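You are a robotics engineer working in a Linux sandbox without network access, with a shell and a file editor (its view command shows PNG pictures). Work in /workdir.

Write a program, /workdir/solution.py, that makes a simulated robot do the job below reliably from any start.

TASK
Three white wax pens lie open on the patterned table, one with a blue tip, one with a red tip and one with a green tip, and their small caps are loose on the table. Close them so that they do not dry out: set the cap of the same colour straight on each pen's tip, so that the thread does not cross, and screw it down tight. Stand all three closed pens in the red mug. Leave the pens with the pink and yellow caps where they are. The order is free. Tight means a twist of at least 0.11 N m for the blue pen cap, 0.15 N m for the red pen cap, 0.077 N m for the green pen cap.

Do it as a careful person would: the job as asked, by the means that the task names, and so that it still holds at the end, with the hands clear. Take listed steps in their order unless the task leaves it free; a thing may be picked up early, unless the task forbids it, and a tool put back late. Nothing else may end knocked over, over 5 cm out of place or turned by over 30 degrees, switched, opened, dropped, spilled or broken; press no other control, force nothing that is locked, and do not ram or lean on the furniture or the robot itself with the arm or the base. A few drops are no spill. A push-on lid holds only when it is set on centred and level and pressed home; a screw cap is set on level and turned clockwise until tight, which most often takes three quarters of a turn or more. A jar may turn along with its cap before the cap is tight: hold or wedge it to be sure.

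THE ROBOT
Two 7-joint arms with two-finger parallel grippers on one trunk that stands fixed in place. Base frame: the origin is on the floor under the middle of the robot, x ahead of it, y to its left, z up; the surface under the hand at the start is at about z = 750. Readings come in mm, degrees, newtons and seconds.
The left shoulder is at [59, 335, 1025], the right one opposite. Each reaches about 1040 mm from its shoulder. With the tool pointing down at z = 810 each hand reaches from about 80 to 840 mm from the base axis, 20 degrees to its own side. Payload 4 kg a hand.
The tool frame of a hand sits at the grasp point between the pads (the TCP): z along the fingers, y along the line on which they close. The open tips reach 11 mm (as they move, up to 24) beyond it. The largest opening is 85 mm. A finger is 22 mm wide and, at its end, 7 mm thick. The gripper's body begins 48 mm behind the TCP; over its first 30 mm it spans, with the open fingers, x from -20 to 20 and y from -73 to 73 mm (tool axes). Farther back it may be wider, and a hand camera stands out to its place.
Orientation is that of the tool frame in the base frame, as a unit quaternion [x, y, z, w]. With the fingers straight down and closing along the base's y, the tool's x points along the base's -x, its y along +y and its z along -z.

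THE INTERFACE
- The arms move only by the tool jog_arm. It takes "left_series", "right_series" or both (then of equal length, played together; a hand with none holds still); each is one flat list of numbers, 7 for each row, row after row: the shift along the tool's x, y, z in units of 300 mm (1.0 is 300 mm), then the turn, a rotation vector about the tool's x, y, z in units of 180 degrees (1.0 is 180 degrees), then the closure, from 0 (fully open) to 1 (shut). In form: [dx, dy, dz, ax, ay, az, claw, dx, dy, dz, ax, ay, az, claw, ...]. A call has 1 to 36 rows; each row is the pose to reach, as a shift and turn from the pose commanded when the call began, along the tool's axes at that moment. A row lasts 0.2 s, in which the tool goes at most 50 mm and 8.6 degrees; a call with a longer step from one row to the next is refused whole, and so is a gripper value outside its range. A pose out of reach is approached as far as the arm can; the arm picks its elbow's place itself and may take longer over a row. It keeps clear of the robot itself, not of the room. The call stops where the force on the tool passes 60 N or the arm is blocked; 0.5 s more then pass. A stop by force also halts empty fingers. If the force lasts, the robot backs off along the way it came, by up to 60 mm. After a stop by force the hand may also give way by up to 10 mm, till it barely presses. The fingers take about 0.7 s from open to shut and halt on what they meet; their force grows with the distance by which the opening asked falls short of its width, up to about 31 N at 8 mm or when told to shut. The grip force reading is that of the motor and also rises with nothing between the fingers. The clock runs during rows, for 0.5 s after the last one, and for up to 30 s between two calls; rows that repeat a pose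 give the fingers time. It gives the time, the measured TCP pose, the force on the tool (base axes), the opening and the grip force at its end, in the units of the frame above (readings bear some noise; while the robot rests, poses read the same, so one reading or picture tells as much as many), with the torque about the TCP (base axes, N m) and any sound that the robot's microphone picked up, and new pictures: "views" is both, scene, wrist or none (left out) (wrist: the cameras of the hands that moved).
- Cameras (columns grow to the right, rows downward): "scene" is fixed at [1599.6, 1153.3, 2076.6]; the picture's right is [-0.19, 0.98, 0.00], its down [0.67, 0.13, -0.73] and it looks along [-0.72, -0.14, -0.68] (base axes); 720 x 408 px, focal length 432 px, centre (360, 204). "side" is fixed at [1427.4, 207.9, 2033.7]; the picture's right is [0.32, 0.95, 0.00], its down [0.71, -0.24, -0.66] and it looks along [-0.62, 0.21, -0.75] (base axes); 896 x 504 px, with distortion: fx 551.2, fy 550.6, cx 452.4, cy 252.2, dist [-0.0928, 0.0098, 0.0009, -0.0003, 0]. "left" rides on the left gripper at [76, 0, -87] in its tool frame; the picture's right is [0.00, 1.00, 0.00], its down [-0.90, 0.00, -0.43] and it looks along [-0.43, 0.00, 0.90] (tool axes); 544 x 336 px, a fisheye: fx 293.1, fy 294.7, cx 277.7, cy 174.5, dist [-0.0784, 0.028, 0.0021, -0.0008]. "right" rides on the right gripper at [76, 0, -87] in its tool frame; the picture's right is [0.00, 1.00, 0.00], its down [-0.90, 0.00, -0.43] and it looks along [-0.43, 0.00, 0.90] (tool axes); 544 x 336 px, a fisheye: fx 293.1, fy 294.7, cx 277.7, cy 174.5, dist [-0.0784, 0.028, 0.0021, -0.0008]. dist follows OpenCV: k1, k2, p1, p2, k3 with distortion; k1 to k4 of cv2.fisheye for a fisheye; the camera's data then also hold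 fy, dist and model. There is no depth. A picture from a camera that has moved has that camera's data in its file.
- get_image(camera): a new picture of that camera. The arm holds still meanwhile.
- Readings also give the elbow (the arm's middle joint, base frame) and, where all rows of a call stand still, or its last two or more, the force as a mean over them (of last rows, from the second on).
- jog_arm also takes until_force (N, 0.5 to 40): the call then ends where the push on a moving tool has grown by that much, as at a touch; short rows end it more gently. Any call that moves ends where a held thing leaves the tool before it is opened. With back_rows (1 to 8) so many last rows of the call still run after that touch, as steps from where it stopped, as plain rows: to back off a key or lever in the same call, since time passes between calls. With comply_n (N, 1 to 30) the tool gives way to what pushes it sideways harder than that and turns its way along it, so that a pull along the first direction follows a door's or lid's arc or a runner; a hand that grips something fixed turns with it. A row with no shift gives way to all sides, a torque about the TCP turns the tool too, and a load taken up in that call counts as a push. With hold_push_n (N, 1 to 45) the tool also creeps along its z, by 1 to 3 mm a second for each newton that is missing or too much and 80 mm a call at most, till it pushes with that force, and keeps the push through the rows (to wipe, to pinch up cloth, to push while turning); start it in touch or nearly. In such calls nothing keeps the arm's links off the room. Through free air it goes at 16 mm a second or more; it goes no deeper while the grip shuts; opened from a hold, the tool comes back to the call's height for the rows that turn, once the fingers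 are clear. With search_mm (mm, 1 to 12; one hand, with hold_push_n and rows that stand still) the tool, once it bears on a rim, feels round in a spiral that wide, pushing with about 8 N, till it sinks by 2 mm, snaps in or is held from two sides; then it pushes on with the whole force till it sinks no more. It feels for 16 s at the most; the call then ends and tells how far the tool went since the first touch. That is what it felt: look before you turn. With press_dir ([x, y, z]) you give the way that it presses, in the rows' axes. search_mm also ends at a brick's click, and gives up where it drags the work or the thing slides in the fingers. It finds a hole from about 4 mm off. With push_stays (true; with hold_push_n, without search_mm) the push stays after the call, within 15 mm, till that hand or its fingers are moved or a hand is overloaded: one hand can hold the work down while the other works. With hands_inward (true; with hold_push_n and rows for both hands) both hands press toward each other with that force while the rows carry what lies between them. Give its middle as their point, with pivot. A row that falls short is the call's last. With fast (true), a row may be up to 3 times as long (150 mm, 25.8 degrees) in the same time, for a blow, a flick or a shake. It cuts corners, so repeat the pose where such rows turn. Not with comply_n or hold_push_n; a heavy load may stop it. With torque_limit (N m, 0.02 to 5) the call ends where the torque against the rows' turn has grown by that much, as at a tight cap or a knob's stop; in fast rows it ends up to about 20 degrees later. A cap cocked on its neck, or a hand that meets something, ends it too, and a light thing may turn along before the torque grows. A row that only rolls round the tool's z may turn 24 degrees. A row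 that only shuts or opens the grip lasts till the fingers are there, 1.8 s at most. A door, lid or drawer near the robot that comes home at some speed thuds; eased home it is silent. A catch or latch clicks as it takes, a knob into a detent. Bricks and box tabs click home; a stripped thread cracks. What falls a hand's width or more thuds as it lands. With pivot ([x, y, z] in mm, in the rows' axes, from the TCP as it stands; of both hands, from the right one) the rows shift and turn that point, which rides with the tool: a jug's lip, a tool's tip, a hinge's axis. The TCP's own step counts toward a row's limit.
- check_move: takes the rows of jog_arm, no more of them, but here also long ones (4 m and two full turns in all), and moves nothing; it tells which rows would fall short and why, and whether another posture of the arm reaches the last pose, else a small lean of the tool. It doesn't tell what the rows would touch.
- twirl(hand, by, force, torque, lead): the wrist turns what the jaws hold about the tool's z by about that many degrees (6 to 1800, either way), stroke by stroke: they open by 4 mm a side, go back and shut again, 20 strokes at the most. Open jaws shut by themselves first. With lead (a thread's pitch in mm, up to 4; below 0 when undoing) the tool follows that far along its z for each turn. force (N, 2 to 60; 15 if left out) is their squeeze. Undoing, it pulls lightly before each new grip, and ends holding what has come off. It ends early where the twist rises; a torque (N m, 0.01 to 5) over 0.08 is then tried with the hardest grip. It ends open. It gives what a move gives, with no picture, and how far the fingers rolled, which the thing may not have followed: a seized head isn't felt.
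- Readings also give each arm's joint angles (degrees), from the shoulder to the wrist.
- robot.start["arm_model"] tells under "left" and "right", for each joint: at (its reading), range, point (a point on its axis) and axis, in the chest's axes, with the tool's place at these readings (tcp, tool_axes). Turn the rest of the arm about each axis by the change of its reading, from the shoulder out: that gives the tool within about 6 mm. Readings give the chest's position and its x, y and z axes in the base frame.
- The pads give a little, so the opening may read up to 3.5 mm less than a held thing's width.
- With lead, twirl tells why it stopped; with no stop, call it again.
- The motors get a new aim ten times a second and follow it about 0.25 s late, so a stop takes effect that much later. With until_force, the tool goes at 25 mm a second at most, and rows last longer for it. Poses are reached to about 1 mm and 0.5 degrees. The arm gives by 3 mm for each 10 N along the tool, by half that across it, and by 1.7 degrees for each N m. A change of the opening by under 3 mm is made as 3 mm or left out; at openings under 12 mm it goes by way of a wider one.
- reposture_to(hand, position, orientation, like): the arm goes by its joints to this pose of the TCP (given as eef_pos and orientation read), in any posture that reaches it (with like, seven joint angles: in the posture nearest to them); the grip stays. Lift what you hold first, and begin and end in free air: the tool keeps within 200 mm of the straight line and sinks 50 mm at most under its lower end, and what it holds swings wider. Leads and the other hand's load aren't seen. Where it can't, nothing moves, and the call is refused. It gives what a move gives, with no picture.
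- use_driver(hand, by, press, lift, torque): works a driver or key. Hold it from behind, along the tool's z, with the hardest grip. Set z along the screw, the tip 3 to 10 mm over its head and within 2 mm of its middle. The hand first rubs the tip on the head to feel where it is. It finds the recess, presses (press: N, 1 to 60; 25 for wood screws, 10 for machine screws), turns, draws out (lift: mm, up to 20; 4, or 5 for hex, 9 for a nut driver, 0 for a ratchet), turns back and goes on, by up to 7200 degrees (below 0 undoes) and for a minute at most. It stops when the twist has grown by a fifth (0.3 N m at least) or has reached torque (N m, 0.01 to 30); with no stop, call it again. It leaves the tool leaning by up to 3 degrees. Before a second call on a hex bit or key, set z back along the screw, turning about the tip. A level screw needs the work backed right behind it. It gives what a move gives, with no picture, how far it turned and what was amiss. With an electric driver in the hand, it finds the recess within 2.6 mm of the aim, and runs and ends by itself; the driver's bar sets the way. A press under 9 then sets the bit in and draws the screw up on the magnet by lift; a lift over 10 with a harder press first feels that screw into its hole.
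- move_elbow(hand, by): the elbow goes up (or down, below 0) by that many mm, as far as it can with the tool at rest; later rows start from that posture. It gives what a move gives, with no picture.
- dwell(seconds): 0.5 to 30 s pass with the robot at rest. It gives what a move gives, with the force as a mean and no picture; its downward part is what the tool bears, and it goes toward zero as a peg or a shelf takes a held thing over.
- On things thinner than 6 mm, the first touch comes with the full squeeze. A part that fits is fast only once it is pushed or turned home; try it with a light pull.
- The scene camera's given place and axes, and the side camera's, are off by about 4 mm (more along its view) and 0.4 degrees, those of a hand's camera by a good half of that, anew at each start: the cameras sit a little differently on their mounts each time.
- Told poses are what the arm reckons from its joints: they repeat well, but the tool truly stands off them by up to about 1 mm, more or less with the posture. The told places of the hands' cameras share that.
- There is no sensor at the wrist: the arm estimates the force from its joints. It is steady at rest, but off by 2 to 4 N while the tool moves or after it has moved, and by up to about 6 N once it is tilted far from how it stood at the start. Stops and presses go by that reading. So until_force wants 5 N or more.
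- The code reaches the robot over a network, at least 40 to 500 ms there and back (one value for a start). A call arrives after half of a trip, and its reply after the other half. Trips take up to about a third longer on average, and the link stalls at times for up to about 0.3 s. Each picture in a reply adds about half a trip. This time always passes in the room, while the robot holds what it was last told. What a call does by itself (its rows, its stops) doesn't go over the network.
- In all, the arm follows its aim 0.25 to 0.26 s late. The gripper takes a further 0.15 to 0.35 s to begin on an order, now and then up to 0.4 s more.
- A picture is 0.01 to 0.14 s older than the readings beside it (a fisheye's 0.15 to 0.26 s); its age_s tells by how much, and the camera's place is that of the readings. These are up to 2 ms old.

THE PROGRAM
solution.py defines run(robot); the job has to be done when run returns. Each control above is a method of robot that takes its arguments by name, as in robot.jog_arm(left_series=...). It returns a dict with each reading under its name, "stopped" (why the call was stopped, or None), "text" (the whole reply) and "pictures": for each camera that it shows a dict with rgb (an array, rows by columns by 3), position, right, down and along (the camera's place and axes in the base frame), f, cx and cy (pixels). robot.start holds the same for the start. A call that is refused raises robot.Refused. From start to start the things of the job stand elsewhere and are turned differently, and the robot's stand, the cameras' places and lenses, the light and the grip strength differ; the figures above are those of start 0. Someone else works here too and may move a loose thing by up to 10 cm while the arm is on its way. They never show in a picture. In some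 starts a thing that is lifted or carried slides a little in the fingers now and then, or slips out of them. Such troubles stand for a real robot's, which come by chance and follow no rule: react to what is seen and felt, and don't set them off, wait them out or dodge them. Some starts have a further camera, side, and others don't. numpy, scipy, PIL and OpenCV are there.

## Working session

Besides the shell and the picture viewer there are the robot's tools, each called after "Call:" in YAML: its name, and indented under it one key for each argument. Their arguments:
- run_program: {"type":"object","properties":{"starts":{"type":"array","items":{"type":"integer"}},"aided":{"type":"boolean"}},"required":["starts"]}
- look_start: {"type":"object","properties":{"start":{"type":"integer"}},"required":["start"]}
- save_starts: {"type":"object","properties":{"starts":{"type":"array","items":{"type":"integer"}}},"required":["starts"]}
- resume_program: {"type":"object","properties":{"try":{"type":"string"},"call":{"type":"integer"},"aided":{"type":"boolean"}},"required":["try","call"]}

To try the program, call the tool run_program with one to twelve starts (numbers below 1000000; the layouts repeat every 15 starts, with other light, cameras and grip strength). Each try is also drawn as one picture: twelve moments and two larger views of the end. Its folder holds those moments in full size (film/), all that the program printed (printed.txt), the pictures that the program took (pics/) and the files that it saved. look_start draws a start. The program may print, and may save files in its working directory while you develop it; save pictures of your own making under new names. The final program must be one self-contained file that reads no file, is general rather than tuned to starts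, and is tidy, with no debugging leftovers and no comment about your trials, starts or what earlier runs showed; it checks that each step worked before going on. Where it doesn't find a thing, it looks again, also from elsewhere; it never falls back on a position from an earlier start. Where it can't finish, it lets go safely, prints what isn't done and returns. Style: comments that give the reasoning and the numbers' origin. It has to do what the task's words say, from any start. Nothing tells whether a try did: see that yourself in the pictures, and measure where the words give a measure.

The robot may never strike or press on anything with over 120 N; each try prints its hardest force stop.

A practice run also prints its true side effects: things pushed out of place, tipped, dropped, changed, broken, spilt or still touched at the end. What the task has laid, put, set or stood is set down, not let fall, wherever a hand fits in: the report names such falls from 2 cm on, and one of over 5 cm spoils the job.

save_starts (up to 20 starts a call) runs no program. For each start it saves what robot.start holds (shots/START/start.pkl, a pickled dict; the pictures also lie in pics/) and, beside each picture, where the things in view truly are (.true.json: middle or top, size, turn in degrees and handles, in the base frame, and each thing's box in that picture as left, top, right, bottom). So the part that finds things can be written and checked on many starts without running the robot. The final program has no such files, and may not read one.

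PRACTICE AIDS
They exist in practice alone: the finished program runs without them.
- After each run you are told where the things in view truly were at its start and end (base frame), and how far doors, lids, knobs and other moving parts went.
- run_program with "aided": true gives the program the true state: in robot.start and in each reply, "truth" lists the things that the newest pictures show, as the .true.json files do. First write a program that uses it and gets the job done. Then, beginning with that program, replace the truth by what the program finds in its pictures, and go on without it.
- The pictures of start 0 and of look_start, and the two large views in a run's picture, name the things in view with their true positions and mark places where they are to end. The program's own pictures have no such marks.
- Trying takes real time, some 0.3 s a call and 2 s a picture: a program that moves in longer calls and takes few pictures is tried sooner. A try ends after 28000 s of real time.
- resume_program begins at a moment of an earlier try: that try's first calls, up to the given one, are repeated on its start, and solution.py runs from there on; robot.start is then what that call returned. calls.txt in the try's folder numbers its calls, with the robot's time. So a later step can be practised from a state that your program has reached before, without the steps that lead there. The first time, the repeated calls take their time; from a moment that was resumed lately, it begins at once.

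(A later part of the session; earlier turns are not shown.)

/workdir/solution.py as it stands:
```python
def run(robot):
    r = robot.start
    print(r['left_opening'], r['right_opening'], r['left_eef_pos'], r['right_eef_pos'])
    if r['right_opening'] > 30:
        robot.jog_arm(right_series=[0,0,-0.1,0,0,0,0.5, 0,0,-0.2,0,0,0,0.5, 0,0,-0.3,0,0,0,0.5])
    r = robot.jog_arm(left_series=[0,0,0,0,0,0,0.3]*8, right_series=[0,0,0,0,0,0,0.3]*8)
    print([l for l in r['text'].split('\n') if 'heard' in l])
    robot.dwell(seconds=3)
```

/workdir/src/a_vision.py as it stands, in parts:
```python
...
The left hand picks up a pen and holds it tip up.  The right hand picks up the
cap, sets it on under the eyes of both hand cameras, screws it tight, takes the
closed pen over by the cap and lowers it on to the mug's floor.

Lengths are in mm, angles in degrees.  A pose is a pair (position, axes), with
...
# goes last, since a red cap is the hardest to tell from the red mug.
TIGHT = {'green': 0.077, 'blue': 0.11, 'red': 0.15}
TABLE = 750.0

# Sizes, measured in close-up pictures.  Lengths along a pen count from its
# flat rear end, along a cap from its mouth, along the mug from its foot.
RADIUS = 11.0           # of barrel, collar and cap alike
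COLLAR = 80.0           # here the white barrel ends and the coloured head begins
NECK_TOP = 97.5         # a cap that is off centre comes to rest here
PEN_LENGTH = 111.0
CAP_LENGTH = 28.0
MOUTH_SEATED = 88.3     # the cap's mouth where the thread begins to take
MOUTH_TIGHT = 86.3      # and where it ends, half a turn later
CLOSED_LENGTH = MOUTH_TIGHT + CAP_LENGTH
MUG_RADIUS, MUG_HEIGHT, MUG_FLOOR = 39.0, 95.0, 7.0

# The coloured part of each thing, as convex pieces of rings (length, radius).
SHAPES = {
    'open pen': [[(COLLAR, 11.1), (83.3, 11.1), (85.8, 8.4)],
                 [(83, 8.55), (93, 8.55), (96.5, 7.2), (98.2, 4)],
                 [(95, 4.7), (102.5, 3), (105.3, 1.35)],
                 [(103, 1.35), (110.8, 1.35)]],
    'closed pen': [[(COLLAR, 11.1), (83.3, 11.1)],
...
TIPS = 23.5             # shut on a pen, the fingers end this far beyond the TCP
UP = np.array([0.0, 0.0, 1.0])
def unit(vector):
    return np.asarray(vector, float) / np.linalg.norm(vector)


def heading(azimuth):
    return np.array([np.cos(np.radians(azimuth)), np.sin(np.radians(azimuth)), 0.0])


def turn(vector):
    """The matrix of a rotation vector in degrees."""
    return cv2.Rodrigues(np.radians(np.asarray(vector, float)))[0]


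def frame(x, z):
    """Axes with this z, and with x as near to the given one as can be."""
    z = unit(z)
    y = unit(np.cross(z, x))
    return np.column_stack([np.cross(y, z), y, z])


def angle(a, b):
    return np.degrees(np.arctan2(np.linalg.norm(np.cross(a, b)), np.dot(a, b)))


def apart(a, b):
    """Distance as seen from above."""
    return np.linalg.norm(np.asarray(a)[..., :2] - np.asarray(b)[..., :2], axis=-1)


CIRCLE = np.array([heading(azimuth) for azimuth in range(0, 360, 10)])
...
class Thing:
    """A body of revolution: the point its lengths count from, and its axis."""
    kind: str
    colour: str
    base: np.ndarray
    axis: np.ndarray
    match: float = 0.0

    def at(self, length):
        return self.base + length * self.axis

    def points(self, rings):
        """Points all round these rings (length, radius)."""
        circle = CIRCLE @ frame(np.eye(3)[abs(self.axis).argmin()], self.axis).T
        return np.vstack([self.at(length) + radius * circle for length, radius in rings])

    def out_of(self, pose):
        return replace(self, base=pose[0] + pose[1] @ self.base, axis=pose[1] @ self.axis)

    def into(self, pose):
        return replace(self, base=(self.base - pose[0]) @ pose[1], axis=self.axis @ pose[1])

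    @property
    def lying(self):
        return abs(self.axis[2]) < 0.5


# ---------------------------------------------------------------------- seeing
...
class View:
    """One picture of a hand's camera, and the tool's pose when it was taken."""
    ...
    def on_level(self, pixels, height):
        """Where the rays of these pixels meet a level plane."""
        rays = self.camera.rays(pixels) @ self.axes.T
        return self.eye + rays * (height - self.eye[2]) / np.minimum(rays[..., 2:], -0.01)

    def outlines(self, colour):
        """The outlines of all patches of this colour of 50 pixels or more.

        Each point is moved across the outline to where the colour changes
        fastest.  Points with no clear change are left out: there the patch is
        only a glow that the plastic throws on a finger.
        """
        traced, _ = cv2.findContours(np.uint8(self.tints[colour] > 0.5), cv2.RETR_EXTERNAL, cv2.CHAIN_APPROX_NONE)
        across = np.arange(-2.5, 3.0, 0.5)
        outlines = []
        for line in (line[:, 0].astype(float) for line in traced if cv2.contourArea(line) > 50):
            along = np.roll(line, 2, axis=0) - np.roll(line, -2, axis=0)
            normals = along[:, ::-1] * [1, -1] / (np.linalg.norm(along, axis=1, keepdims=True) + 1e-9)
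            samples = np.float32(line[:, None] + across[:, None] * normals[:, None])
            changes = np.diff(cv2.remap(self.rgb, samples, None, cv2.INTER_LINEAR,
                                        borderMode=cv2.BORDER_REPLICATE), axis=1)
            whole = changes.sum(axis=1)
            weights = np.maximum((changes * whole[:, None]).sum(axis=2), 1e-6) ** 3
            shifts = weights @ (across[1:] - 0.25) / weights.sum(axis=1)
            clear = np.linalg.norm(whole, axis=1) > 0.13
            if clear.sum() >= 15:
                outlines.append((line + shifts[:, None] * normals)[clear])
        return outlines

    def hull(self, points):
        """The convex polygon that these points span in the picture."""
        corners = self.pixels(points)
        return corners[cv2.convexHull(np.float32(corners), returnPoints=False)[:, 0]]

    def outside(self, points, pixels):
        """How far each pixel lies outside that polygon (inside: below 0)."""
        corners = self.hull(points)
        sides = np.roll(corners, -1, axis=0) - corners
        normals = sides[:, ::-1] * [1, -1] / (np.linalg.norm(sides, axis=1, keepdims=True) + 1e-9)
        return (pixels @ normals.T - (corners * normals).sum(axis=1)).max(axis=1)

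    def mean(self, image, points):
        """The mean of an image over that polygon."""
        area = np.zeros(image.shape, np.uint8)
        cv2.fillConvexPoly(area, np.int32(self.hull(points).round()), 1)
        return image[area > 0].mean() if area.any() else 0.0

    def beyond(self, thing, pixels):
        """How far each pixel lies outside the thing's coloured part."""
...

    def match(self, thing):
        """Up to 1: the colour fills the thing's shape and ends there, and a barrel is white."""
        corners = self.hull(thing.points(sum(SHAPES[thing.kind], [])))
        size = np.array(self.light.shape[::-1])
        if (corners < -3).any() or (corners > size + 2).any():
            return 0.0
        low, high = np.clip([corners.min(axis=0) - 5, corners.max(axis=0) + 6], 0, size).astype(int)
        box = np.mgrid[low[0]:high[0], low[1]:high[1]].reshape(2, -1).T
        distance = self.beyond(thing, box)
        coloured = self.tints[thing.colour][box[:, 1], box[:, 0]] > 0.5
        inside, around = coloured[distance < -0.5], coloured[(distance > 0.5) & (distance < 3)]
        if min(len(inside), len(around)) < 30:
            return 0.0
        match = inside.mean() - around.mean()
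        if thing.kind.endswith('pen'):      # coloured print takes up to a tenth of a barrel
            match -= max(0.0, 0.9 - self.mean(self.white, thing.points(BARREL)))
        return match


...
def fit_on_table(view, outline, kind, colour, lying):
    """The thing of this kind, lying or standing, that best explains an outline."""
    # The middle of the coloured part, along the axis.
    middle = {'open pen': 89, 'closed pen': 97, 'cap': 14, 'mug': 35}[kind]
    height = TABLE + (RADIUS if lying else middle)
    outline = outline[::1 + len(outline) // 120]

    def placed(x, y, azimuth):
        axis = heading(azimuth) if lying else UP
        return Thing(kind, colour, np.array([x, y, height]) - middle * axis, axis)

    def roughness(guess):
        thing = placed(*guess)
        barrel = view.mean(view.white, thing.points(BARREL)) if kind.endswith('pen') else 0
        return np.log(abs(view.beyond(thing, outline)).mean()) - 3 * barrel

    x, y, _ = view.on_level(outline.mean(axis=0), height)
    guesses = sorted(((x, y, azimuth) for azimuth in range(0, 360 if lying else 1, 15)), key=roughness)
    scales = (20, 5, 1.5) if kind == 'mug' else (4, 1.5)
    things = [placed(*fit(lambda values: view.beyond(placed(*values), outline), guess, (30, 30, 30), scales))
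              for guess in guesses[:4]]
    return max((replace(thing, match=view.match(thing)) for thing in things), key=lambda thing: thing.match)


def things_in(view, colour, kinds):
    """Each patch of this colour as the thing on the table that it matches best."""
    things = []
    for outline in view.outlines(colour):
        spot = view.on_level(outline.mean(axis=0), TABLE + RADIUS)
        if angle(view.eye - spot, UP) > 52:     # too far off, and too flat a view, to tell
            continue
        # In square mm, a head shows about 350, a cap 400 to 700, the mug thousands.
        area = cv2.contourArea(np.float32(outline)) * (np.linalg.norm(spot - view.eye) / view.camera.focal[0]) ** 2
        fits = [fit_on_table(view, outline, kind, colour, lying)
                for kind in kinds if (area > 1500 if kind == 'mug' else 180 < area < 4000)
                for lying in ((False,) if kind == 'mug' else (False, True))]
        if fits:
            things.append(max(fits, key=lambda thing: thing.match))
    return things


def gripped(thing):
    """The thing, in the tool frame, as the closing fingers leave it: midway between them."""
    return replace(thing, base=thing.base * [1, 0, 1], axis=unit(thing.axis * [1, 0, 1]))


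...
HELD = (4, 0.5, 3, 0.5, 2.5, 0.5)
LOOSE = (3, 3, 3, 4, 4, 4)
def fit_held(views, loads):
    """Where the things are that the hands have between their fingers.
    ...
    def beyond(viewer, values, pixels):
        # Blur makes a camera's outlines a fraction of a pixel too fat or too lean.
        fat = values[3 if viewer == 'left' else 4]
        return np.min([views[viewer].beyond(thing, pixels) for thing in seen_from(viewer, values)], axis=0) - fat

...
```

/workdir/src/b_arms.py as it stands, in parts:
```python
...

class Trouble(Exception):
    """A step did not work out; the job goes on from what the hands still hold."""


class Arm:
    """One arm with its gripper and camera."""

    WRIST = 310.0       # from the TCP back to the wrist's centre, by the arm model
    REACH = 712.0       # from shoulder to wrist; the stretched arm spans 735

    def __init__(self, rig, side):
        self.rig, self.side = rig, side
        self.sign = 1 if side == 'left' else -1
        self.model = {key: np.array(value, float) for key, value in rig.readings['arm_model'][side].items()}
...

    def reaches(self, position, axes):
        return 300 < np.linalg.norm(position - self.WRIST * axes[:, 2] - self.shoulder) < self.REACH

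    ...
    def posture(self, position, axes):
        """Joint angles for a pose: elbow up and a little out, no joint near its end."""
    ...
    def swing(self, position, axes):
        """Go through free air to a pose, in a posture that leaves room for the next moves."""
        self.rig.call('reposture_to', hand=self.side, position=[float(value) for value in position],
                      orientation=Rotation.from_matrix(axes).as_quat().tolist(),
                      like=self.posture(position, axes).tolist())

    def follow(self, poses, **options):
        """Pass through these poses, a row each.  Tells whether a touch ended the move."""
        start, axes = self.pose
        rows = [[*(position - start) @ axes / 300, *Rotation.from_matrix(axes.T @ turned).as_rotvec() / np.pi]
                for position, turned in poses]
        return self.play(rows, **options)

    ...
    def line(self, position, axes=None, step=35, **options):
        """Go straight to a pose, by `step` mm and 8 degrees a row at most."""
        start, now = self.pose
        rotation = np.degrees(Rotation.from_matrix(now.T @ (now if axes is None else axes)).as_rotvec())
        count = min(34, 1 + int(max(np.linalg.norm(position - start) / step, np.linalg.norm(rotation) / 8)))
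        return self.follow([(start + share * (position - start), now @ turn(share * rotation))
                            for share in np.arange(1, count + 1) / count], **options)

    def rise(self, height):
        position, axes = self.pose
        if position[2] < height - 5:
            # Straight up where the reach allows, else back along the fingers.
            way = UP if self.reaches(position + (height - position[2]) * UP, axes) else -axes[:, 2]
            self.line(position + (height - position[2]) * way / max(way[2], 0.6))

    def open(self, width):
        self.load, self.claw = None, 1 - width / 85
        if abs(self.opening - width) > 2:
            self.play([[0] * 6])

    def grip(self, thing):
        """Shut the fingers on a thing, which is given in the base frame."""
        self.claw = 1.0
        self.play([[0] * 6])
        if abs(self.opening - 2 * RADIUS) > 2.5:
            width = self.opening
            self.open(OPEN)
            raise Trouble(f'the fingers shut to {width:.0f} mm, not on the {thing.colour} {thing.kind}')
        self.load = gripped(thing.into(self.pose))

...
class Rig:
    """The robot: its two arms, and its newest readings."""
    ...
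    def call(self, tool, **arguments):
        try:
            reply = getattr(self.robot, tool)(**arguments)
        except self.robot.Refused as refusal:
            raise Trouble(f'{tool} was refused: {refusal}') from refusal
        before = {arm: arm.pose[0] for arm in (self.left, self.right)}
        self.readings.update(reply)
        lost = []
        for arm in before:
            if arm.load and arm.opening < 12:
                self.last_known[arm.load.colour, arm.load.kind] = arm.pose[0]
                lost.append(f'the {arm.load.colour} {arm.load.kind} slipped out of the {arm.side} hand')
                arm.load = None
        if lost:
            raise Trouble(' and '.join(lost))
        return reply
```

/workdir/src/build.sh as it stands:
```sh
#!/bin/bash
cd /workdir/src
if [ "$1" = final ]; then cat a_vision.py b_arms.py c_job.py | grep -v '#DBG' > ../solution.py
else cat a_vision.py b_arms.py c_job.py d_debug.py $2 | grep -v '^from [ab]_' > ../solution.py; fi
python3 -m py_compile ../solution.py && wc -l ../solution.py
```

```bash
cd /workdir/src; cp c_job.py /workdir/dev/c_job_old.py
python3 - <<'E'
import re
s=open('a_vision.py').read()
s=s.replace('''cap, sets it on under the eyes of both hand cameras, screws it tight, takes the
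closed pen over by the cap and lowers it on to the mug's floor.
''','''cap, sets it on under the eyes of both hand cameras and screws it tight.  The
left hand carries the closed pen into the mug's mouth, where the right one takes
it over and lowers it on to the floor.  What slips is looked for and picked up
again, and what is held askew is put down and taken anew.
''')
s=s.replace("TIGHT = {'green': 0.077, 'blue': 0.11, 'red': 0.15}","TIGHT = {'blue': 0.11, 'green': 0.077, 'red': 0.15}")
s=s.replace('''MUG_RADIUS, MUG_HEIGHT, MUG_FLOOR = 39.0, 95.0, 7.0
''','''MUG_RADIUS, MUG_INSIDE, MUG_HEIGHT = 39.0, 36.0, 95.0
RIM, FLOOR = TABLE + MUG_HEIGHT, TABLE + 7.0    # heights in the mug
PEN_TOPS = FLOOR + CLOSED_LENGTH
MUG = 'red', 'mug'      # things go by colour and kind
''')
s=s.replace('''    @property
    def lying(self):
        return abs(self.axis[2]) < 0.5
''','''    def flipped(self):
        return replace(self, base=self.at(self.length), axis=-self.axis)

    @property
    def length(self):
        return CAP_LENGTH if self.kind == 'cap' else CLOSED_LENGTH

    @property
    def lying(self):
        return abs(self.axis[2]) < 0.5

    @property
    def key(self):
        return self.colour, self.kind

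    def __str__(self):
        return f'the {self.colour} {self.kind}'
''')
s=s.replace('''    def match(self, thing):
        """Up to 1''','''    def facing(self, cap):
        """From 1 where a cap's top faces the camera to -1 where its mouth does."""
        return unit(self.eye - cap.at(CAP_LENGTH / 2)) @ cap.axis

    def oriented(self, cap):
        """The cap the right way round, going by the end that faces the camera.

        The mouth has under 0.45 of the brightness of the lit plastic, the top over 0.65.
        """
        cap = cap if self.facing(cap) > 0 else cap.flipped()
        lit = np.percentile(self.within(self.light, cap.points(SHAPES['cap'][0])), 85)
        return cap if self.mean(self.light, cap.points([(CAP_LENGTH, 6)])) >= 0.55 * lit else cap.flipped()

    def match(self, thing):
        """Up to 1''')
s=s.replace('''    def mean(self, image, points):
        """The mean of an image over that polygon."""
        area = np.zeros(image.shape, np.uint8)
        cv2.fillConvexPoly(area, np.int32(self.hull(points).round()), 1)
        return image[area > 0].mean() if area.any() else 0.0
''','''    def within(self, image, points):
        """The values of an image in that polygon."""
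        area = np.zeros(image.shape, np.uint8)
        cv2.fillConvexPoly(area, np.int32(self.hull(points).round()), 1)
        return image[area > 0] if area.any() else np.zeros(1)

    def mean(self, image, points):
        return self.within(image, points).mean()
''')
s=s.replace('''        distance = self.beyond(thing, box)
        coloured =''','''        distance = self.beyond(thing, box)
        if thing.kind == 'cap' and self.facing(thing) < 0:      # too dark in its mouth to show a colour
            distance[self.outside(thing.points([(0, RADIUS - 2)]), box) < 0] = 0
        coloured =''')
s=s.replace('''    return max((replace(thing, match=view.match(thing)) for thing in things), key''','''    things = [view.oriented(thing) if kind == 'cap' else thing for thing in things]
    return max((replace(thing, match=view.match(thing)) for thing in things), key''')
s=s.replace('''    def outlines(self, colour):''','''    def remoteness(self, spot):
        """The distance at which a look straight down would show the table as coarsely."""
        return np.sum((self.eye - spot) ** 2) / max(self.eye[2] - spot[2], 1.0)

    def outlines(self, colour):''')
s=s.replace("        if angle(view.eye - spot, UP) > 52:     # too far off, and too flat a view, to tell\n","        if view.remoteness(spot) > 910:     # 3 mm of table to a pixel\n")
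s=s.replace('''def gripped(thing):''','''def caps_in(view, mug):
    """By colour, where the caps of the pens in a mug are."""
    caps = {}
    for colour, tint in view.tints.items():
        broad = cv2.morphologyEx(np.uint8(tint > 0.5), cv2.MORPH_OPEN, np.ones((7, 7)))   # unlike the mug's lip
        pixels = np.argwhere(broad)[:, ::-1]
        inside, above = (apart(view.on_level(pixels, height), mug.base) < MUG_INSIDE - 3 for height in (RIM, PEN_TOPS))
        if inside.sum() > 100:      # a sixth of a cap
            caps[colour] = view.on_level(pixels[inside | above].mean(axis=0), (FLOOR + COLLAR + PEN_TOPS) / 2)
    return caps


def gripped(thing):''')
open('a_vision.py','w').write(s)

s=open('b_arms.py').read()
s=s.replace('''class Trouble(Exception):''','''OPEN = 40.0             # opening for an approach: 9 mm to spare on each side


class Trouble(Exception):''')
s=s.replace('''        self.rig.call('reposture_to', hand=self.side, position=[float(value) for value in position],
                      orientation=Rotation.from_matrix(axes).as_quat().tolist(),
                      like=self.posture(position, axes).tolist())
''','''        reply = self.rig.call('reposture_to', hand=self.side, position=[float(value) for value in position],
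                              orientation=Rotation.from_matrix(axes).as_quat().tolist(),
                              like=self.posture(position, axes).tolist())
        if not alike(self.pose, (position, axes), 15, 8):
            raise Trouble(f'the {self.side} arm did not arrive: {reply["stopped"]}')
''')
s=s.replace('''class Arm:
''','''def alike(one, other, mm, degrees):
    """Whether two poses differ by less than this."""
    return (np.linalg.norm(one[0] - other[0]) < mm
            and np.trace(one[1].T @ other[1]) > 1 + 2 * np.cos(np.radians(degrees)))


class Arm:
''')
s=s.replace("not on the {thing.colour} {thing.kind}')","not on {thing}')")
s=s.replace('''        before = {arm: arm.pose[0] for arm in (self.left, self.right)}
''','').replace("for arm in before:","for arm in (self.left, self.right):")
s=s.replace('''            if arm.load and arm.opening < 12:
                self.last_known[arm.load.colour, arm.load.kind] = arm.pose[0]
                lost.append(f'the {arm.load.colour} {arm.load.kind} slipped''','''            if arm.load and arm.opening < RADIUS:
                self.last_known[arm.load.key] = arm.pose[0]
                lost.append(f'{arm.load} slipped''')
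s=s.replace('''    def reaches(self, position, axes):''','''    @property
    def level(self):
        return angle(self.pose[1][:, 0], UP) < 5

    def reaches(self, position, axes):''')
open('b_arms.py','w').write(s)
E
cat > c_job.py <<'E'
from b_arms import *  #DBG


# -------------------------------------------------------------------- planning

# Heights of the TCP.
LOW = 865.0             # a load is carried no higher than it needs to be
TRAVEL = 945.0          # the tips pass 50 mm over the pens in the mug
LOOKOUT = 1010.0        # for searching; a pen that hangs from the hand passes 20 mm over them

MIDDLE = np.array([480.0, 60.0, 880.0])     # where both arms work at ease
LEVEL = frame(UP, heading(265))             # the left hand holding a pen tip up: fingers to the right
BARREL_GRIP = 42.0      # from here the left camera sees the pen up to 20 mm past its tip
CAP_GRIP = 33.0         # tool z of a held cap's mouth: its last 10 mm stay in sight

# The hand as balls (x, y, z, radius) in the tool frame, from the robot's
# description: fingers at the approach opening, knuckles, body, wrist, camera.
HAND = np.array([(x, side * y, z, radius) for side in (1, -1) for x, y, z, radius in (
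    (6, 23, 17, 6), (-6, 23, 17, 6), (0, 24, 0, 12), (0, 32, -25, 16), (0, 50, -60, 20), (0, 0, -65, 22),
    (0, 0, -110, 42), (0, 0, -170, 45), (0, 0, -240, 48), (0, 0, -310, 50), (78, 8, -96, 24))], float)


def down(azimuth, pitch=0.0, roll=0.0):
    """Fingers down with the tool's x at this azimuth, then leant toward it and across it."""
    return frame(heading(azimuth), -UP) @ turn([roll, 0, 0]) @ turn([0, pitch, 0])


def azimuth_of(vector):
    return np.degrees(np.arctan2(vector[1], vector[0]))


def at_height(spot, height):
    return np.array([spot[0], spot[1], height])


def cheapest(options):
    """The rest of that tuple whose first item, its cost, is least."""
    return min(options, key=lambda option: option[0])[1:]


def posts(thing):
    """A thing as upright cylinders (x, y, top, radius)."""
    if thing.kind == 'mug':
        return [(*thing.base[:2], PEN_TOPS, MUG_RADIUS)]
    return [(*(thing.at(along) + RADIUS * UP), RADIUS + 2) for along in np.linspace(RADIUS, thing.length - RADIUS, 7)]


def hand(positions, axes):
    """The hand's balls in the base frame, at each of these positions."""
    return np.vstack([np.column_stack([position + HAND[:, :3] @ axes.T, HAND[:, 3]]) for position in positions])


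def room(balls, obstacles):
    """The narrowest gap between any of these balls and any of these posts, up to 50 mm."""
    balls, obstacles = np.array(balls), np.reshape(obstacles, (-1, 4))
    beside = apart(balls[:, None], obstacles) - obstacles[:, 3]
    above = balls[:, None, 2] - obstacles[:, 2]
    return (np.hypot(np.maximum(beside, 0), np.maximum(above, 0)) - balls[:, 3:]).min(initial=50.0)


def approach(pose):
    """Positions on the way to a pose near the table, from the travel height down."""
    position, axes = pose
    return np.linspace(at_height(position - 170 * axes[:, 2], TRAVEL), position, 12)


def crowding(pose, obstacles):
    """A cost, to be weighed against degrees of lean, for coming near other things."""
    gap = room(hand(approach(pose), pose[1]), obstacles)
    return 0.3 * max(0.0, 40 - gap) + 15 * max(0.0, 6 - gap)


def grasps(thing):
    """Ways to take a thing from the table across its axis, as (lean, tool pose)."""
    cap = thing.kind == 'cap'
    if thing.lying:
        azimuth = azimuth_of(thing.axis)
        ways = itertools.product((azimuth, azimuth + 180), range(-30, 31, 15) if cap else range(-40, 41, 8),
                                 (0, 7, -7, 14, -14), [CAP_LENGTH / 2] if cap else [BARREL_GRIP, 14, 70])
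    else:
        ways = itertools.product(range(0, 360, 15), (0, 30, 60), [0], [CAP_LENGTH / 2 if cap else 65])
    for azimuth, pitch, roll, length in ways:
        axes = down(azimuth, pitch, roll)
        # The tips go past the axis by 4.5 mm, or on a lying thing till their
        # lowest corner (8 mm along x, 18 along y) is 3 mm over the table.
        lean = abs(axes[2])
        past = (RADIUS - 3 - 8 * lean[0] - 18 * lean[1]) / lean[2] if thing.lying else 4.5
        depth = CAP_GRIP - length if cap and not thing.lying and not pitch else TIPS - past
        if past > 2.5:
            yield abs(pitch) + 2 * abs(roll), (thing.at(length) - depth * axes[:, 2], axes)


def well_held(side, load):
    """Whether a load sits so that the other hand has room and both cameras see the neck."""
    if load.kind == 'cap':
        return (side == 'right' and angle(load.axis, -UP) < 12
                and abs(load.base[0]) < 8 and TIPS + 4 < load.base[2] < TIPS + 20)
    return side == 'left' and angle(load.axis, [1, 0, 0]) < 14 and abs(load.at(BARREL_GRIP)[0]) < 14


def setting_down(load):
    """How to put a load down: the put-downs that it needs in all, the hand's pitch, and whether it will stand.

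    A cap is wanted on its mouth and a pen on its side.  The hand clears the
    table at pitches from -40 to 40, and to 68 at a standing thing, so each
    put-down can bring a thing a quarter turn nearer to that.
    """
    slant = np.degrees(np.arctan2(load.axis[2], load.axis[0]))
    counts = {90: 1, 0: 2, 180: 2, -90: 3} if load.kind == 'cap' else {0: 1, 180: 1, 90: 2, -90: 3}
    options = []
    for elevation, count in counts.items():
        pitch, standing = (slant + elevation + 180) % 360 - 180, abs(elevation) == 90
        excess = max(0.0, -41 - pitch, pitch - (68 if standing else 41))
        options.append((count + 3 * excess, count, pitch, standing))
    return cheapest(options)


def cap_in_hand(colour, pitch=0.0):
    """An upright cap as the right hand should have it at this pitch, in the tool frame."""
    axis = UP @ down(0, pitch)
    return Thing('cap', colour, np.array([0, 0, CAP_GRIP - 19]) - 19 * axis, axis)


# --------------------------------------------------------------------- the job

class Job(Rig):

    def __init__(self, robot):
        super().__init__(robot)
        self.seen = {}          # by (colour, kind): the things known to be on the table
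        self.mistakes = []      # things that a closer look did not bear out
        self.bumps = []         # poses at which a hand met something or found nothing to grip
        self.stage = dict.fromkeys(TIGHT, 'open')       # then 'capped', 'tight', 'in the mug'
        self.twirls = 0         # tries to tighten a cap since it was set on
        for arm in (self.left, self.right):
            self.take_in(View(arm.camera, robot.start['pictures'][arm.side], arm.pose))

    # Finding things

    def take_in(self, view):
        """Note what a view shows on the table, and return that by (colour, kind)."""
        found = {}
        held = [arm.load.key for arm in (self.left, self.right) if arm.load]
        kinds = {'open': ['open pen', 'cap'], 'capped': ['closed pen'], 'tight': ['closed pen'], 'in the mug': []}
        things = [thing for colour, stage in self.stage.items()
                  for thing in things_in(view, colour, kinds[stage] + ['mug'] * (colour == 'red'))
                  if thing.key not in held]
        for thing in sorted(things, key=lambda thing: thing.key != MUG):
            key, old = thing.key, self.seen.get(thing.key)
            thing.match -= self.doubt(view, thing)
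            if thing.kind == 'cap' and abs(view.facing(thing)) < 0.5:
                # Seen from the side, both ends look alike.  The guess is put to
                # the test on the approach, which faces the end taken for the top.
                likely = old.axis if old and old.lying else self.right.shoulder - thing.base
                thing = thing if thing.axis @ likely > 0 else thing.flipped()
            if thing.match < (0.7 if key == MUG else 0.8):      # the handle spoils a mug's outline
                if thing.match > 0.55:
                    self.last_known.setdefault(key, thing.base)
            elif key not in found or thing.match > found[key].match:
                found[key] = thing
                # Near its old place it is the same thing, perhaps moved; else the better match wins.
                if not old or apart(old.base, thing.base) < 150 or thing.match > old.match:
                    self.seen[key] = thing
        return found

    def doubt(self, view, thing):
        """By how much a match counts less: from afar, after a mistake, in the mug or at its handle."""
        doubt = 0.07 * max(0.0, view.remoteness(thing.base) - 520) / 400
        doubt += 0.04 * sum(wrong.key == thing.key and apart(wrong.base, thing.base) < 30 for wrong in self.mistakes)
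        if MUG in self.seen and thing.key != MUG:
            patch = view.pixels(thing.points(SHAPES[thing.kind][-1]).mean(axis=0))
            doubt += apart(view.on_level(patch, RIM + 10), self.seen[MUG].base) < MUG_RADIUS
            if thing.colour == 'red':
                doubt += 0.12 * (apart(view.on_level(patch, TABLE + 70), self.seen[MUG].base) < 80)
        return doubt

    def find(self, colour, kind):
        """A thing where it was last seen; else search the table from above, likely places first."""
        key = colour, kind
        # What has never shown is likely to be beyond the near half, which the resting hands overlook.
        likely = self.last_known.get(key, MIDDLE + [200, 0, 0])
        spots = itertools.product((380, 520, 660), (0, 160, -160, 340, -340))
        for count, spot in enumerate(sorted(spots, key=lambda spot: apart(spot, likely))):
            if key in self.seen:
                break
            arm = self.left if not self.left.load and spot[1] >= 0 else self.right
            # Changing headings take the fingers, and the mug, out of the line of sight.
            azimuth = 180 + arm.sign * (15, 60)[count % 2]
            poses = [(at_height(spot, LOOKOUT), turn(lean * unit(np.cross(at_height(spot, 0) - arm.shoulder, UP)))
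                      @ down(azimuth)) for lean in (0, 15, 30)]
            pose = next((pose for pose in poses if arm.reaches(*pose)), None)
            if pose and not (self.left.load and spot[1] > 200):
                self.travel(arm, pose)
                if not arm.load:
                    arm.open(85)
                self.take_in(arm.view())
        if key not in self.seen:
            raise Trouble(f'the {colour} {kind} is nowhere to be seen')
        return self.seen[key]

    def confirm(self, thing, view):
        """The thing as a new view shows it: someone may have moved it."""
        found = self.take_in(view)
        if thing.key not in found:
            del self.seen[thing.key]
            self.last_known[thing.key] = thing.base
            self.mistakes.append(thing)
            raise Trouble(f'{thing} is not where it was seen')
        self.seen[thing.key] = found[thing.key]
        return found[thing.key]

    def obstacles(self, but=None):
        return [post for thing in self.seen.values() if thing is not but for post in posts(thing)]

    # Getting about

    def rest(self, arm, out=330.0):
        """Take an empty hand up and out to its own side, where it overlooks the near table."""
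        pose = np.array([390.0, arm.sign * out, LOOKOUT]), down(180 + arm.sign * 10)
        if not alike(arm.pose, pose, 20, 10):
            arm.rise(TRAVEL)
            arm.swing(*pose)

    def travel(self, arm, pose):
        """Swing to a pose, or as far above it as the things on the table demand; the other hand gives way."""
        position, axes = pose
        if alike(arm.pose, pose, 3, 2):
            return
        other = self.right if arm is self.left else self.left
        reached = [position, position - Arm.WRIST * axes[:, 2]] + [arm.pose[0]] * (not other.load)
        out = max(other.sign * point[1] for point in reached) + 230     # two cameras' reach, and 30
        if other.sign * other.pose[0][1] < out - 10:
            if other.load:
                other.line(other.pose[0] * [1, 0, 1] + [0, other.sign * min(out, 480), 0])
            else:
                self.rest(other, max(out, 330))
        height = LOOKOUT if self.hangs(arm) else TRAVEL
        if arm.load and height == TRAVEL and MUG in self.seen:
            # A pen stands out from the fingers by 72 mm at the most.
            if apart(np.linspace(arm.pose[0], position), self.seen[MUG].base).min() > MUG_RADIUS + 80:
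                height = LOW
        arm.rise(height)
        arm.swing(at_height(position, max(position[2], height)), axes)

    # Picking up and putting down

    @staticmethod
    def hangs(arm):
        """Whether the hand has a closed pen by its cap."""
        return bool(arm.load) and arm.load.base[2] > 100

    @staticmethod
    def ready(arm, colour):
        """Whether the hand holds its part of this pen well, as far as is known."""
        return bool(arm.load) and arm.load.colour == colour and arm.load.match > 0 and well_held(arm.side, arm.load)

    def choose_grasp(self, thing):
        """The arm and the pose to take a thing with, and whether that hand is already on the way."""
        obstacles = self.obstacles(but=thing)
        options = []
        for (lean, pose), arm in itertools.product(grasps(thing), (self.left, self.right)):
            if arm.reaches(*pose) and arm.reaches(approach(pose)[0], pose[1]):
                load = thing.into(pose)
                put_downs = (0 if well_held(arm.side, load) else setting_down(load)[0]) + 2 * bool(arm.load)
                bumps = sum(alike(bump, pose, 15, 12) for bump in self.bumps)
                on_the_way = any(alike(arm.pose, (position, pose[1]), 32, 20) for position in approach(pose))
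                options.append((100 * put_downs + 40 * bumps + crowding(pose, obstacles) + lean - 5 * on_the_way
                                + 0.01 * angle(pose[1][:, 0], LEVEL[:, 1]), arm, pose, on_the_way))
        if not options:
            raise Trouble(f'{thing} is out of reach')
        return cheapest(options)

    def pick_up(self, thing):
        """Take a thing from the table, looking at it again from high up and from close by."""
        close = False
        for _ in range(8):
            arm, pose, on_the_way = self.choose_grasp(thing)
            position, axes = pose
            if arm.load:
                self.put_down(arm)
                continue
            if not on_the_way:
                self.travel(arm, (approach(pose)[0], axes))
            else:
                arm.open(OPEN)
                arm.line(position - 55 * axes[:, 2], axes)
                if close:
                    break
            close = on_the_way
            thing = self.confirm(thing, arm.view())
        else:
            raise Trouble(f'the looks at {thing} do not agree')
        self.bumps.append(pose)
        if arm.line(position, axes, step=5, until_force=10) and not alike(arm.pose, pose, 4, 5):
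            raise Trouble(f'the fingers met something above {thing}')
        arm.grip(thing)
        self.bumps.pop()
        del self.seen[thing.key]
        arm.rise(max(LOW, position[2] + 60))

    def put_down(self, arm):
        """Stand or lay the held thing on a free spot where both hands reach it."""
        thing, obstacles = arm.load, self.obstacles()
        _, pitch, standing = setting_down(thing)
        options = []
        for x, y, azimuth in itertools.product((-60, -20, 20), range(-160, 121, 40), range(0, 360, 30)):
            axes = down(azimuth, pitch)
            middle = at_height(MIDDLE + [x, y, 0], TABLE + (thing.length / 2 if standing else RADIUS))
            pose = middle - axes @ thing.at(thing.length / 2), axes
            if arm.reaches(*pose) and arm.reaches(pose[0] + 170 * UP, axes):
                placed = thing.out_of(pose)
                gap = room(np.array(posts(placed)) - [0, 0, RADIUS, 0], obstacles)
                # A lying cap is taken from the side of its top, which should thus face the shoulder.
                askew = angle(placed.axis, self.right.shoulder - middle)
                options.append((crowding(pose, obstacles) - gap + 0.05 * askew + 0.03 * apart(middle, MIDDLE), *pose))
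        if not options:
            raise Trouble(f'there is no way to put {thing} down')
        position, axes = cheapest(options)
        self.travel(arm, (position + 80 * UP, axes))
        arm.line(position + 25 * UP, axes)
        arm.line(position - 0.5 * UP, axes, step=4, until_force=7)
        self.seen[thing.key] = replace(thing.out_of((position, axes)), match=0.0)
        arm.open(OPEN)
        arm.line(arm.pose[0] - 55 * axes[:, 2])

    def present_pen(self, colour):
        """Turn the pen in the left hand tip up, far enough to the side that the right one gets at the cap."""
        position = MIDDLE.copy()
        if self.stage[colour] == 'open':
            cap = self.seen.get((colour, 'cap'))
            position[1] = min(max(cap.base[1] if cap else 0, MIDDLE[1]) + 230, 480)
        self.travel(self.left, (position, down(azimuth_of(LEVEL[:, 2]))))
        self.left.line(position, LEVEL)

    def fetch_cap(self, colour):
        """Pick up the cap, unless it has slipped from the fingers right on to the pen."""
        if (colour, 'cap') not in self.seen:
            view, pen = self.left.view(), self.left.load.out_of(self.left.pose)
            if view.mean(view.tints[colour] > 0.5, pen.points([(PEN_LENGTH - 7, 9), (PEN_LENGTH + 2, 9)])) > 0.7:
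                self.note_cap(colour, on=True)
                return
        self.pick_up(self.find(colour, 'cap'))

    # Closing a pen

    def note_cap(self, colour, on):
        self.stage[colour], self.twirls = 'capped' if on else 'open', 0
        self.left.load = replace(self.left.load, kind='closed pen' if on else 'open pen')

    @staticmethod
    def check_load(arm):
        """See how the thing sits in the fingers now: it may have slid."""
        thing = fit_held({arm.side: arm.view()}, {arm.side: (arm.pose, arm.load, HELD)})[0][arm.side]
        arm.load = gripped(thing) if thing.match > 0.7 else replace(arm.load, match=0.0)

    def sight(self, cap, freedom):
        """The pen in the left hand and the cap at the right one, in the base frame."""
        arms, pen = (self.left, self.right), replace(self.left.load, kind='open pen')
        things, error = fit_held({arm.side: arm.view() for arm in arms},
                                 {'left': (self.left.pose, pen, HELD), 'right': (self.right.pose, cap, freedom)})
        if min(thing.match for thing in things.values()) < 0.6:
            raise Trouble(f'the {pen.colour} pen and its cap are not both in sight')
        for arm in arms:
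            if arm.load:
                arm.load = replace(gripped(things[arm.side]), kind=arm.load.kind)
        position, axes = self.left.pose
        return things['left'].out_of((position + error, axes)), things['right'].out_of(self.right.pose)

    def over_pen(self, pen, mouth, cap, roll=0.0):
        """The right tool's pose that has the cap on the pen's axis, its mouth at this length.

        With no roll, or half a turn, the two cameras look at the neck at right angles to each other.
        """
        axes = frame(self.left.pose[1][:, 1], -pen.axis) @ turn([0, 0, roll]) @ frame([1, 0, 0], -cap.axis).T
        return pen.at(mouth) - axes @ cap.base, axes

    def set_cap_on(self, colour):
        """Lower the cap over the neck by sight, start the thread with a quarter turn, and tighten it."""
        left, right = self.left, self.right
        for arm in (left, right):
            self.check_load(arm)
            if not self.ready(arm, colour):
                return
        position, axes = self.over_pen(left.load.out_of((MIDDLE, LEVEL)), PEN_LENGTH + 18, right.load)
        if right.pose[0][2] < TRAVEL or apart(right.pose[0], position) > 40:
            self.travel(right, (at_height(position, LOW), axes))
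        right.line(position, axes)
        left.line(MIDDLE, LEVEL)
        pen = left.load.out_of(left.pose)

        # Stops: over the tip, over the neck, just on it, and down on the thread.
        # The arms give 0.45 mm per newton, so a cap that is caught on the neck at
        # the third stop bears only 5 N, too little to tip it in the fingers.
        for mouth, play in ((PEN_LENGTH + 7, 4.0), (NECK_TOP + 3.5, 1.5), (NECK_TOP - 3, 1.5), (MOUTH_SEATED - 1, 1.5)):
            for attempt in range(5):
                if attempt >= 2 and mouth < NECK_TOP:
                    self.wiggle()
                right.line(*self.over_pen(pen, mouth, right.load), step=8 if mouth > NECK_TOP else 2)
                pen, cap = self.sight(right.load, HELD)
                gap = cap.base - pen.at(mouth)
                high, off = gap @ pen.axis, np.linalg.norm(np.cross(gap, pen.axis))
                log(f'   mouth {mouth}: high {high:.2f} off {off:.2f} tilt {angle(cap.axis, pen.axis):.1f}')  #DBG
                if high < 2.0 and off < play and angle(cap.axis, pen.axis) < 3 + play:
                    break
            else:
                raise Trouble(f'the {colour} cap does not go straight on')

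        # Clockwise from above, sinking with the thread.  A quarter turn is half of it.
        poses = [self.over_pen(pen, MOUTH_SEATED - 1 - roll / 90, right.load, roll) for roll in np.linspace(3, 90, 13)]
        right.load = None
        self.note_cap(colour, on=True)
        right.follow(poses)
        right.open(OPEN)
        self.tighten(colour, pen)

    def wiggle(self):
        """Move the right hand round a small spiral, so that a cap caught on the neck's edge drops over it."""
        self.right.play([[*min(count / 8, 1.0) * 1.8 * heading(45 * count) / 300, 0, 0, 0] for count in range(17)]
                        + [[0] * 6])

    def hover(self):
        """Look at the capped pen with the open right hand over it.

        Returns the pen and the cap, and the cap as that hand should take it.
        """
        right, pen = self.right, self.left.load.out_of(self.left.pose)
        for pitch in (0, 15, 30):
            hold = cap_in_hand(pen.colour, pitch)
            pose = self.over_pen(pen, MOUTH_TIGHT + 35, hold, 180)
            if right.reaches(*pose):
                break
        right.open(OPEN)
        right.rise(pose[0][2])
        if not alike(right.pose, pose, 250, 100):
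            right.swing(pose[0] + 50 * UP, pose[1])
        right.line(*pose)
        cap = Thing('cap', pen.colour, pen.at(MOUTH_TIGHT), pen.axis)
        return *self.sight(cap.into(right.pose), LOOSE), hold

    def tighten(self, colour, pen):
        """Screw the cap down until the wrist feels the twist, and see that it sits straight and home."""
        self.twirls += 1
        self.right.line(*self.over_pen(pen, MOUTH_TIGHT, cap_in_hand(colour), 90), step=8)
        # Well over the task's twist; if the pads slip before that, just over it.
        for margin in (1.6, 1.2):
            reply = self.call('twirl', hand='right', by=300, force=30, torque=margin * TIGHT[colour], lead=3)
            if 'torque' in (reply['stopped'] or ''):
                break
        else:
            raise Trouble(f'the {colour} cap does not come tight')
        pen, cap, _ = self.hover()
        high, crooked = (cap.base - pen.base) @ pen.axis - MOUTH_TIGHT, angle(cap.axis, pen.axis)
        log(f'   closed high {high:.2f} crooked {crooked:.1f}')  #DBG
        if high > 1.2 or crooked > 6:       # a thread that jams where it begins is 2 mm high
            raise Trouble(f'the {colour} cap sits {high:.1f} mm high and {crooked:.0f} degrees crooked')
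        self.stage[colour] = 'tight'

    def mend(self, colour):
        """Tighten a doubtful cap once more; if that has been tried, unscrew it so as to set it on anew."""
        right = self.right
        pen, cap, hold = self.hover()
        if self.twirls < 2 and angle(cap.axis, pen.axis) < 8:
            self.tighten(colour, pen)
            return
        right.line(*self.over_pen(pen, MOUTH_TIGHT, hold, 180), step=8)
        self.call('twirl', hand='right', by=-540, force=30, torque=0.5, lead=-3)
        right.grip(hold.out_of(right.pose))
        if right.line(right.pose[0] + 40 * pen.axis, step=3, until_force=8):
            right.open(OPEN)
            raise Trouble(f'the {colour} cap does not come off')
        self.note_cap(colour, on=False)

    # Standing a pen in the mug

    def watch_mug(self):
        """Take the right hand to where it sees into the mug, slantwise so that its wall shows."""
        mug = self.find(*MUG)
        position = at_height(mug.base - [0, 135, 0], LOOKOUT)
        pitch = next((pitch for pitch in (0, 15) if self.right.reaches(position, down(0, pitch))), 30)
        self.travel(self.right, (position, down(0, pitch)))
        return mug

    def look_into_mug(self):
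        """The mug, and by colour the caps in it, as posts."""
        mug = self.watch_mug()
        view = self.right.view()
        mug = self.confirm(mug, view)
        return mug, {colour: (*cap[:2], PEN_TOPS, RADIUS) for colour, cap in caps_in(view, mug).items()}

    def level_at(self, mug):
        """The level left hand at the mug: turned outward no more than keeps its wrist well within reach."""
        azimuth = next((azimuth for azimuth in range(265, 315, 5)
                        if apart(mug.base - Arm.WRIST * heading(azimuth), self.left.shoulder) < 630), 315)
        return frame(UP, heading(azimuth))

    def carry_to_mug(self):
        """Dip the pen into the mug as deep as the level left hand can, and let the right one go on from there."""
        left, right = self.left, self.right
        right.rise(LOOKOUT)
        expected = self.watch_mug()
        axes = self.level_at(expected)
        over = at_height(expected.base, PEN_TOPS + 15) - axes @ left.load.base
        left.rise(over[2])
        left.line(over, axes)
        mug, caps = self.look_into_mug()
        if apart(mug.base, expected.base) > 20:
            raise Trouble('the mug has moved')

        # The knuckles reach 20 mm down.  They stay over the rim, or over the other caps where there is no room.
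        others, options = list(caps.values()), []
        for out, way, height in itertools.product((0, 8, 16), CIRCLE, (RIM + 23, PEN_TOPS + 23)):
            spot = mug.base + out * way
            position = at_height(spot - axes @ left.load.at(20), height)
            gap = min(MUG_INSIDE - RADIUS - out, room([(*spot, RADIUS), *hand([position], axes)], others))
            options.append((0.2 * height - gap, position, axes))
        if left.line(*cheapest(options), step=5, until_force=7):
            left.line(left.pose[0] + 4 * UP)
        pen, _, hold = self.hover()
        right.line(*self.over_pen(pen, MOUTH_TIGHT, hold, 180), step=8)
        right.grip(replace(pen, kind='closed pen'))
        left.open(32)
        left.line(left.pose[0] - 140 * axes[:, 2])
        self.stand_in_mug(mug, caps)

    def stand_in_mug(self, mug, caps):
        """Lower the pen that hangs from the right hand on to the mug's floor, beside the others, and let go."""
        right, pen, others = self.right, self.right.load, list(caps.values())

        def pose(spot, height, azimuth):
            axes = down(azimuth) @ frame([1, 0, 0], -pen.axis).T
            return at_height(spot, height) - axes @ pen.base, axes

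        def foot():
            return pen.out_of(right.pose).base

        # Three pens stand 21 mm from the middle and 36 mm apart, 4 mm from the
        # wall.  The first two leave the side free from which the left hand comes.
        def misfit(spot):
            crowded = max(0.0, 36 - 2 * RADIUS - room([(*spot, RADIUS)], others))
            bumps = sum(apart(pen.out_of(bump).base, spot) < 12 for bump in self.bumps)
            return 3 * crowded + 10 * bumps + 0.1 * abs(angle(spot - mug.base, self.level_at(mug)[:, 2]) - 60)

        def cramp(azimuth):
            position, axes = pose(spot, FLOOR, azimuth)
            gap = min(room(hand([position], axes), others), 15)
            return 0.02 * abs(azimuth - now) - gap + 50 * (not right.reaches(position + 25 * UP, axes))

        spot, now = min(mug.base + 21 * CIRCLE, key=misfit), azimuth_of(right.pose[1][:, 0])
        best = min(now + np.arange(-90, 91, 10), key=cramp)
        if apart(foot(), mug.base) > MUG_RADIUS:    # it enters nearer the middle, with 9 mm to spare both ways
            right.line(*pose(0.75 * spot + 0.25 * mug.base, PEN_TOPS + 20, now))
        # With the foot 25 mm up, the fingers still pass over the other caps.
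        blocked = right.line(*pose(foot(), FLOOR + 25, now), step=5, until_force=7) and foot()[2] > FLOOR + 35
        view = right.view()
        if view.mean(view.teal, mug.points([(MUG_HEIGHT, MUG_INSIDE - 3)])) > 0.05:
            raise Trouble('the cloth shows where the mug should be')
        # A finger that lands on a cap stops the foot 18 mm up; then the hand tries turned a little.
        for azimuth in () if blocked else (best, best + 30, best - 30):
            right.follow([pose(on_the_way, FLOOR + 25, turned) for on_the_way, turned
                          in zip(np.linspace(foot(), spot, 13), np.linspace(now, azimuth, 13))])
            right.line(*pose(spot, FLOOR - 1, azimuth), step=5, until_force=7)
            now = azimuth
            log('   foot', foot() - mug.base, 'turn', now)  #DBG
            if foot()[2] < FLOOR + 8:
                break
        if foot()[2] > FLOOR + 19:
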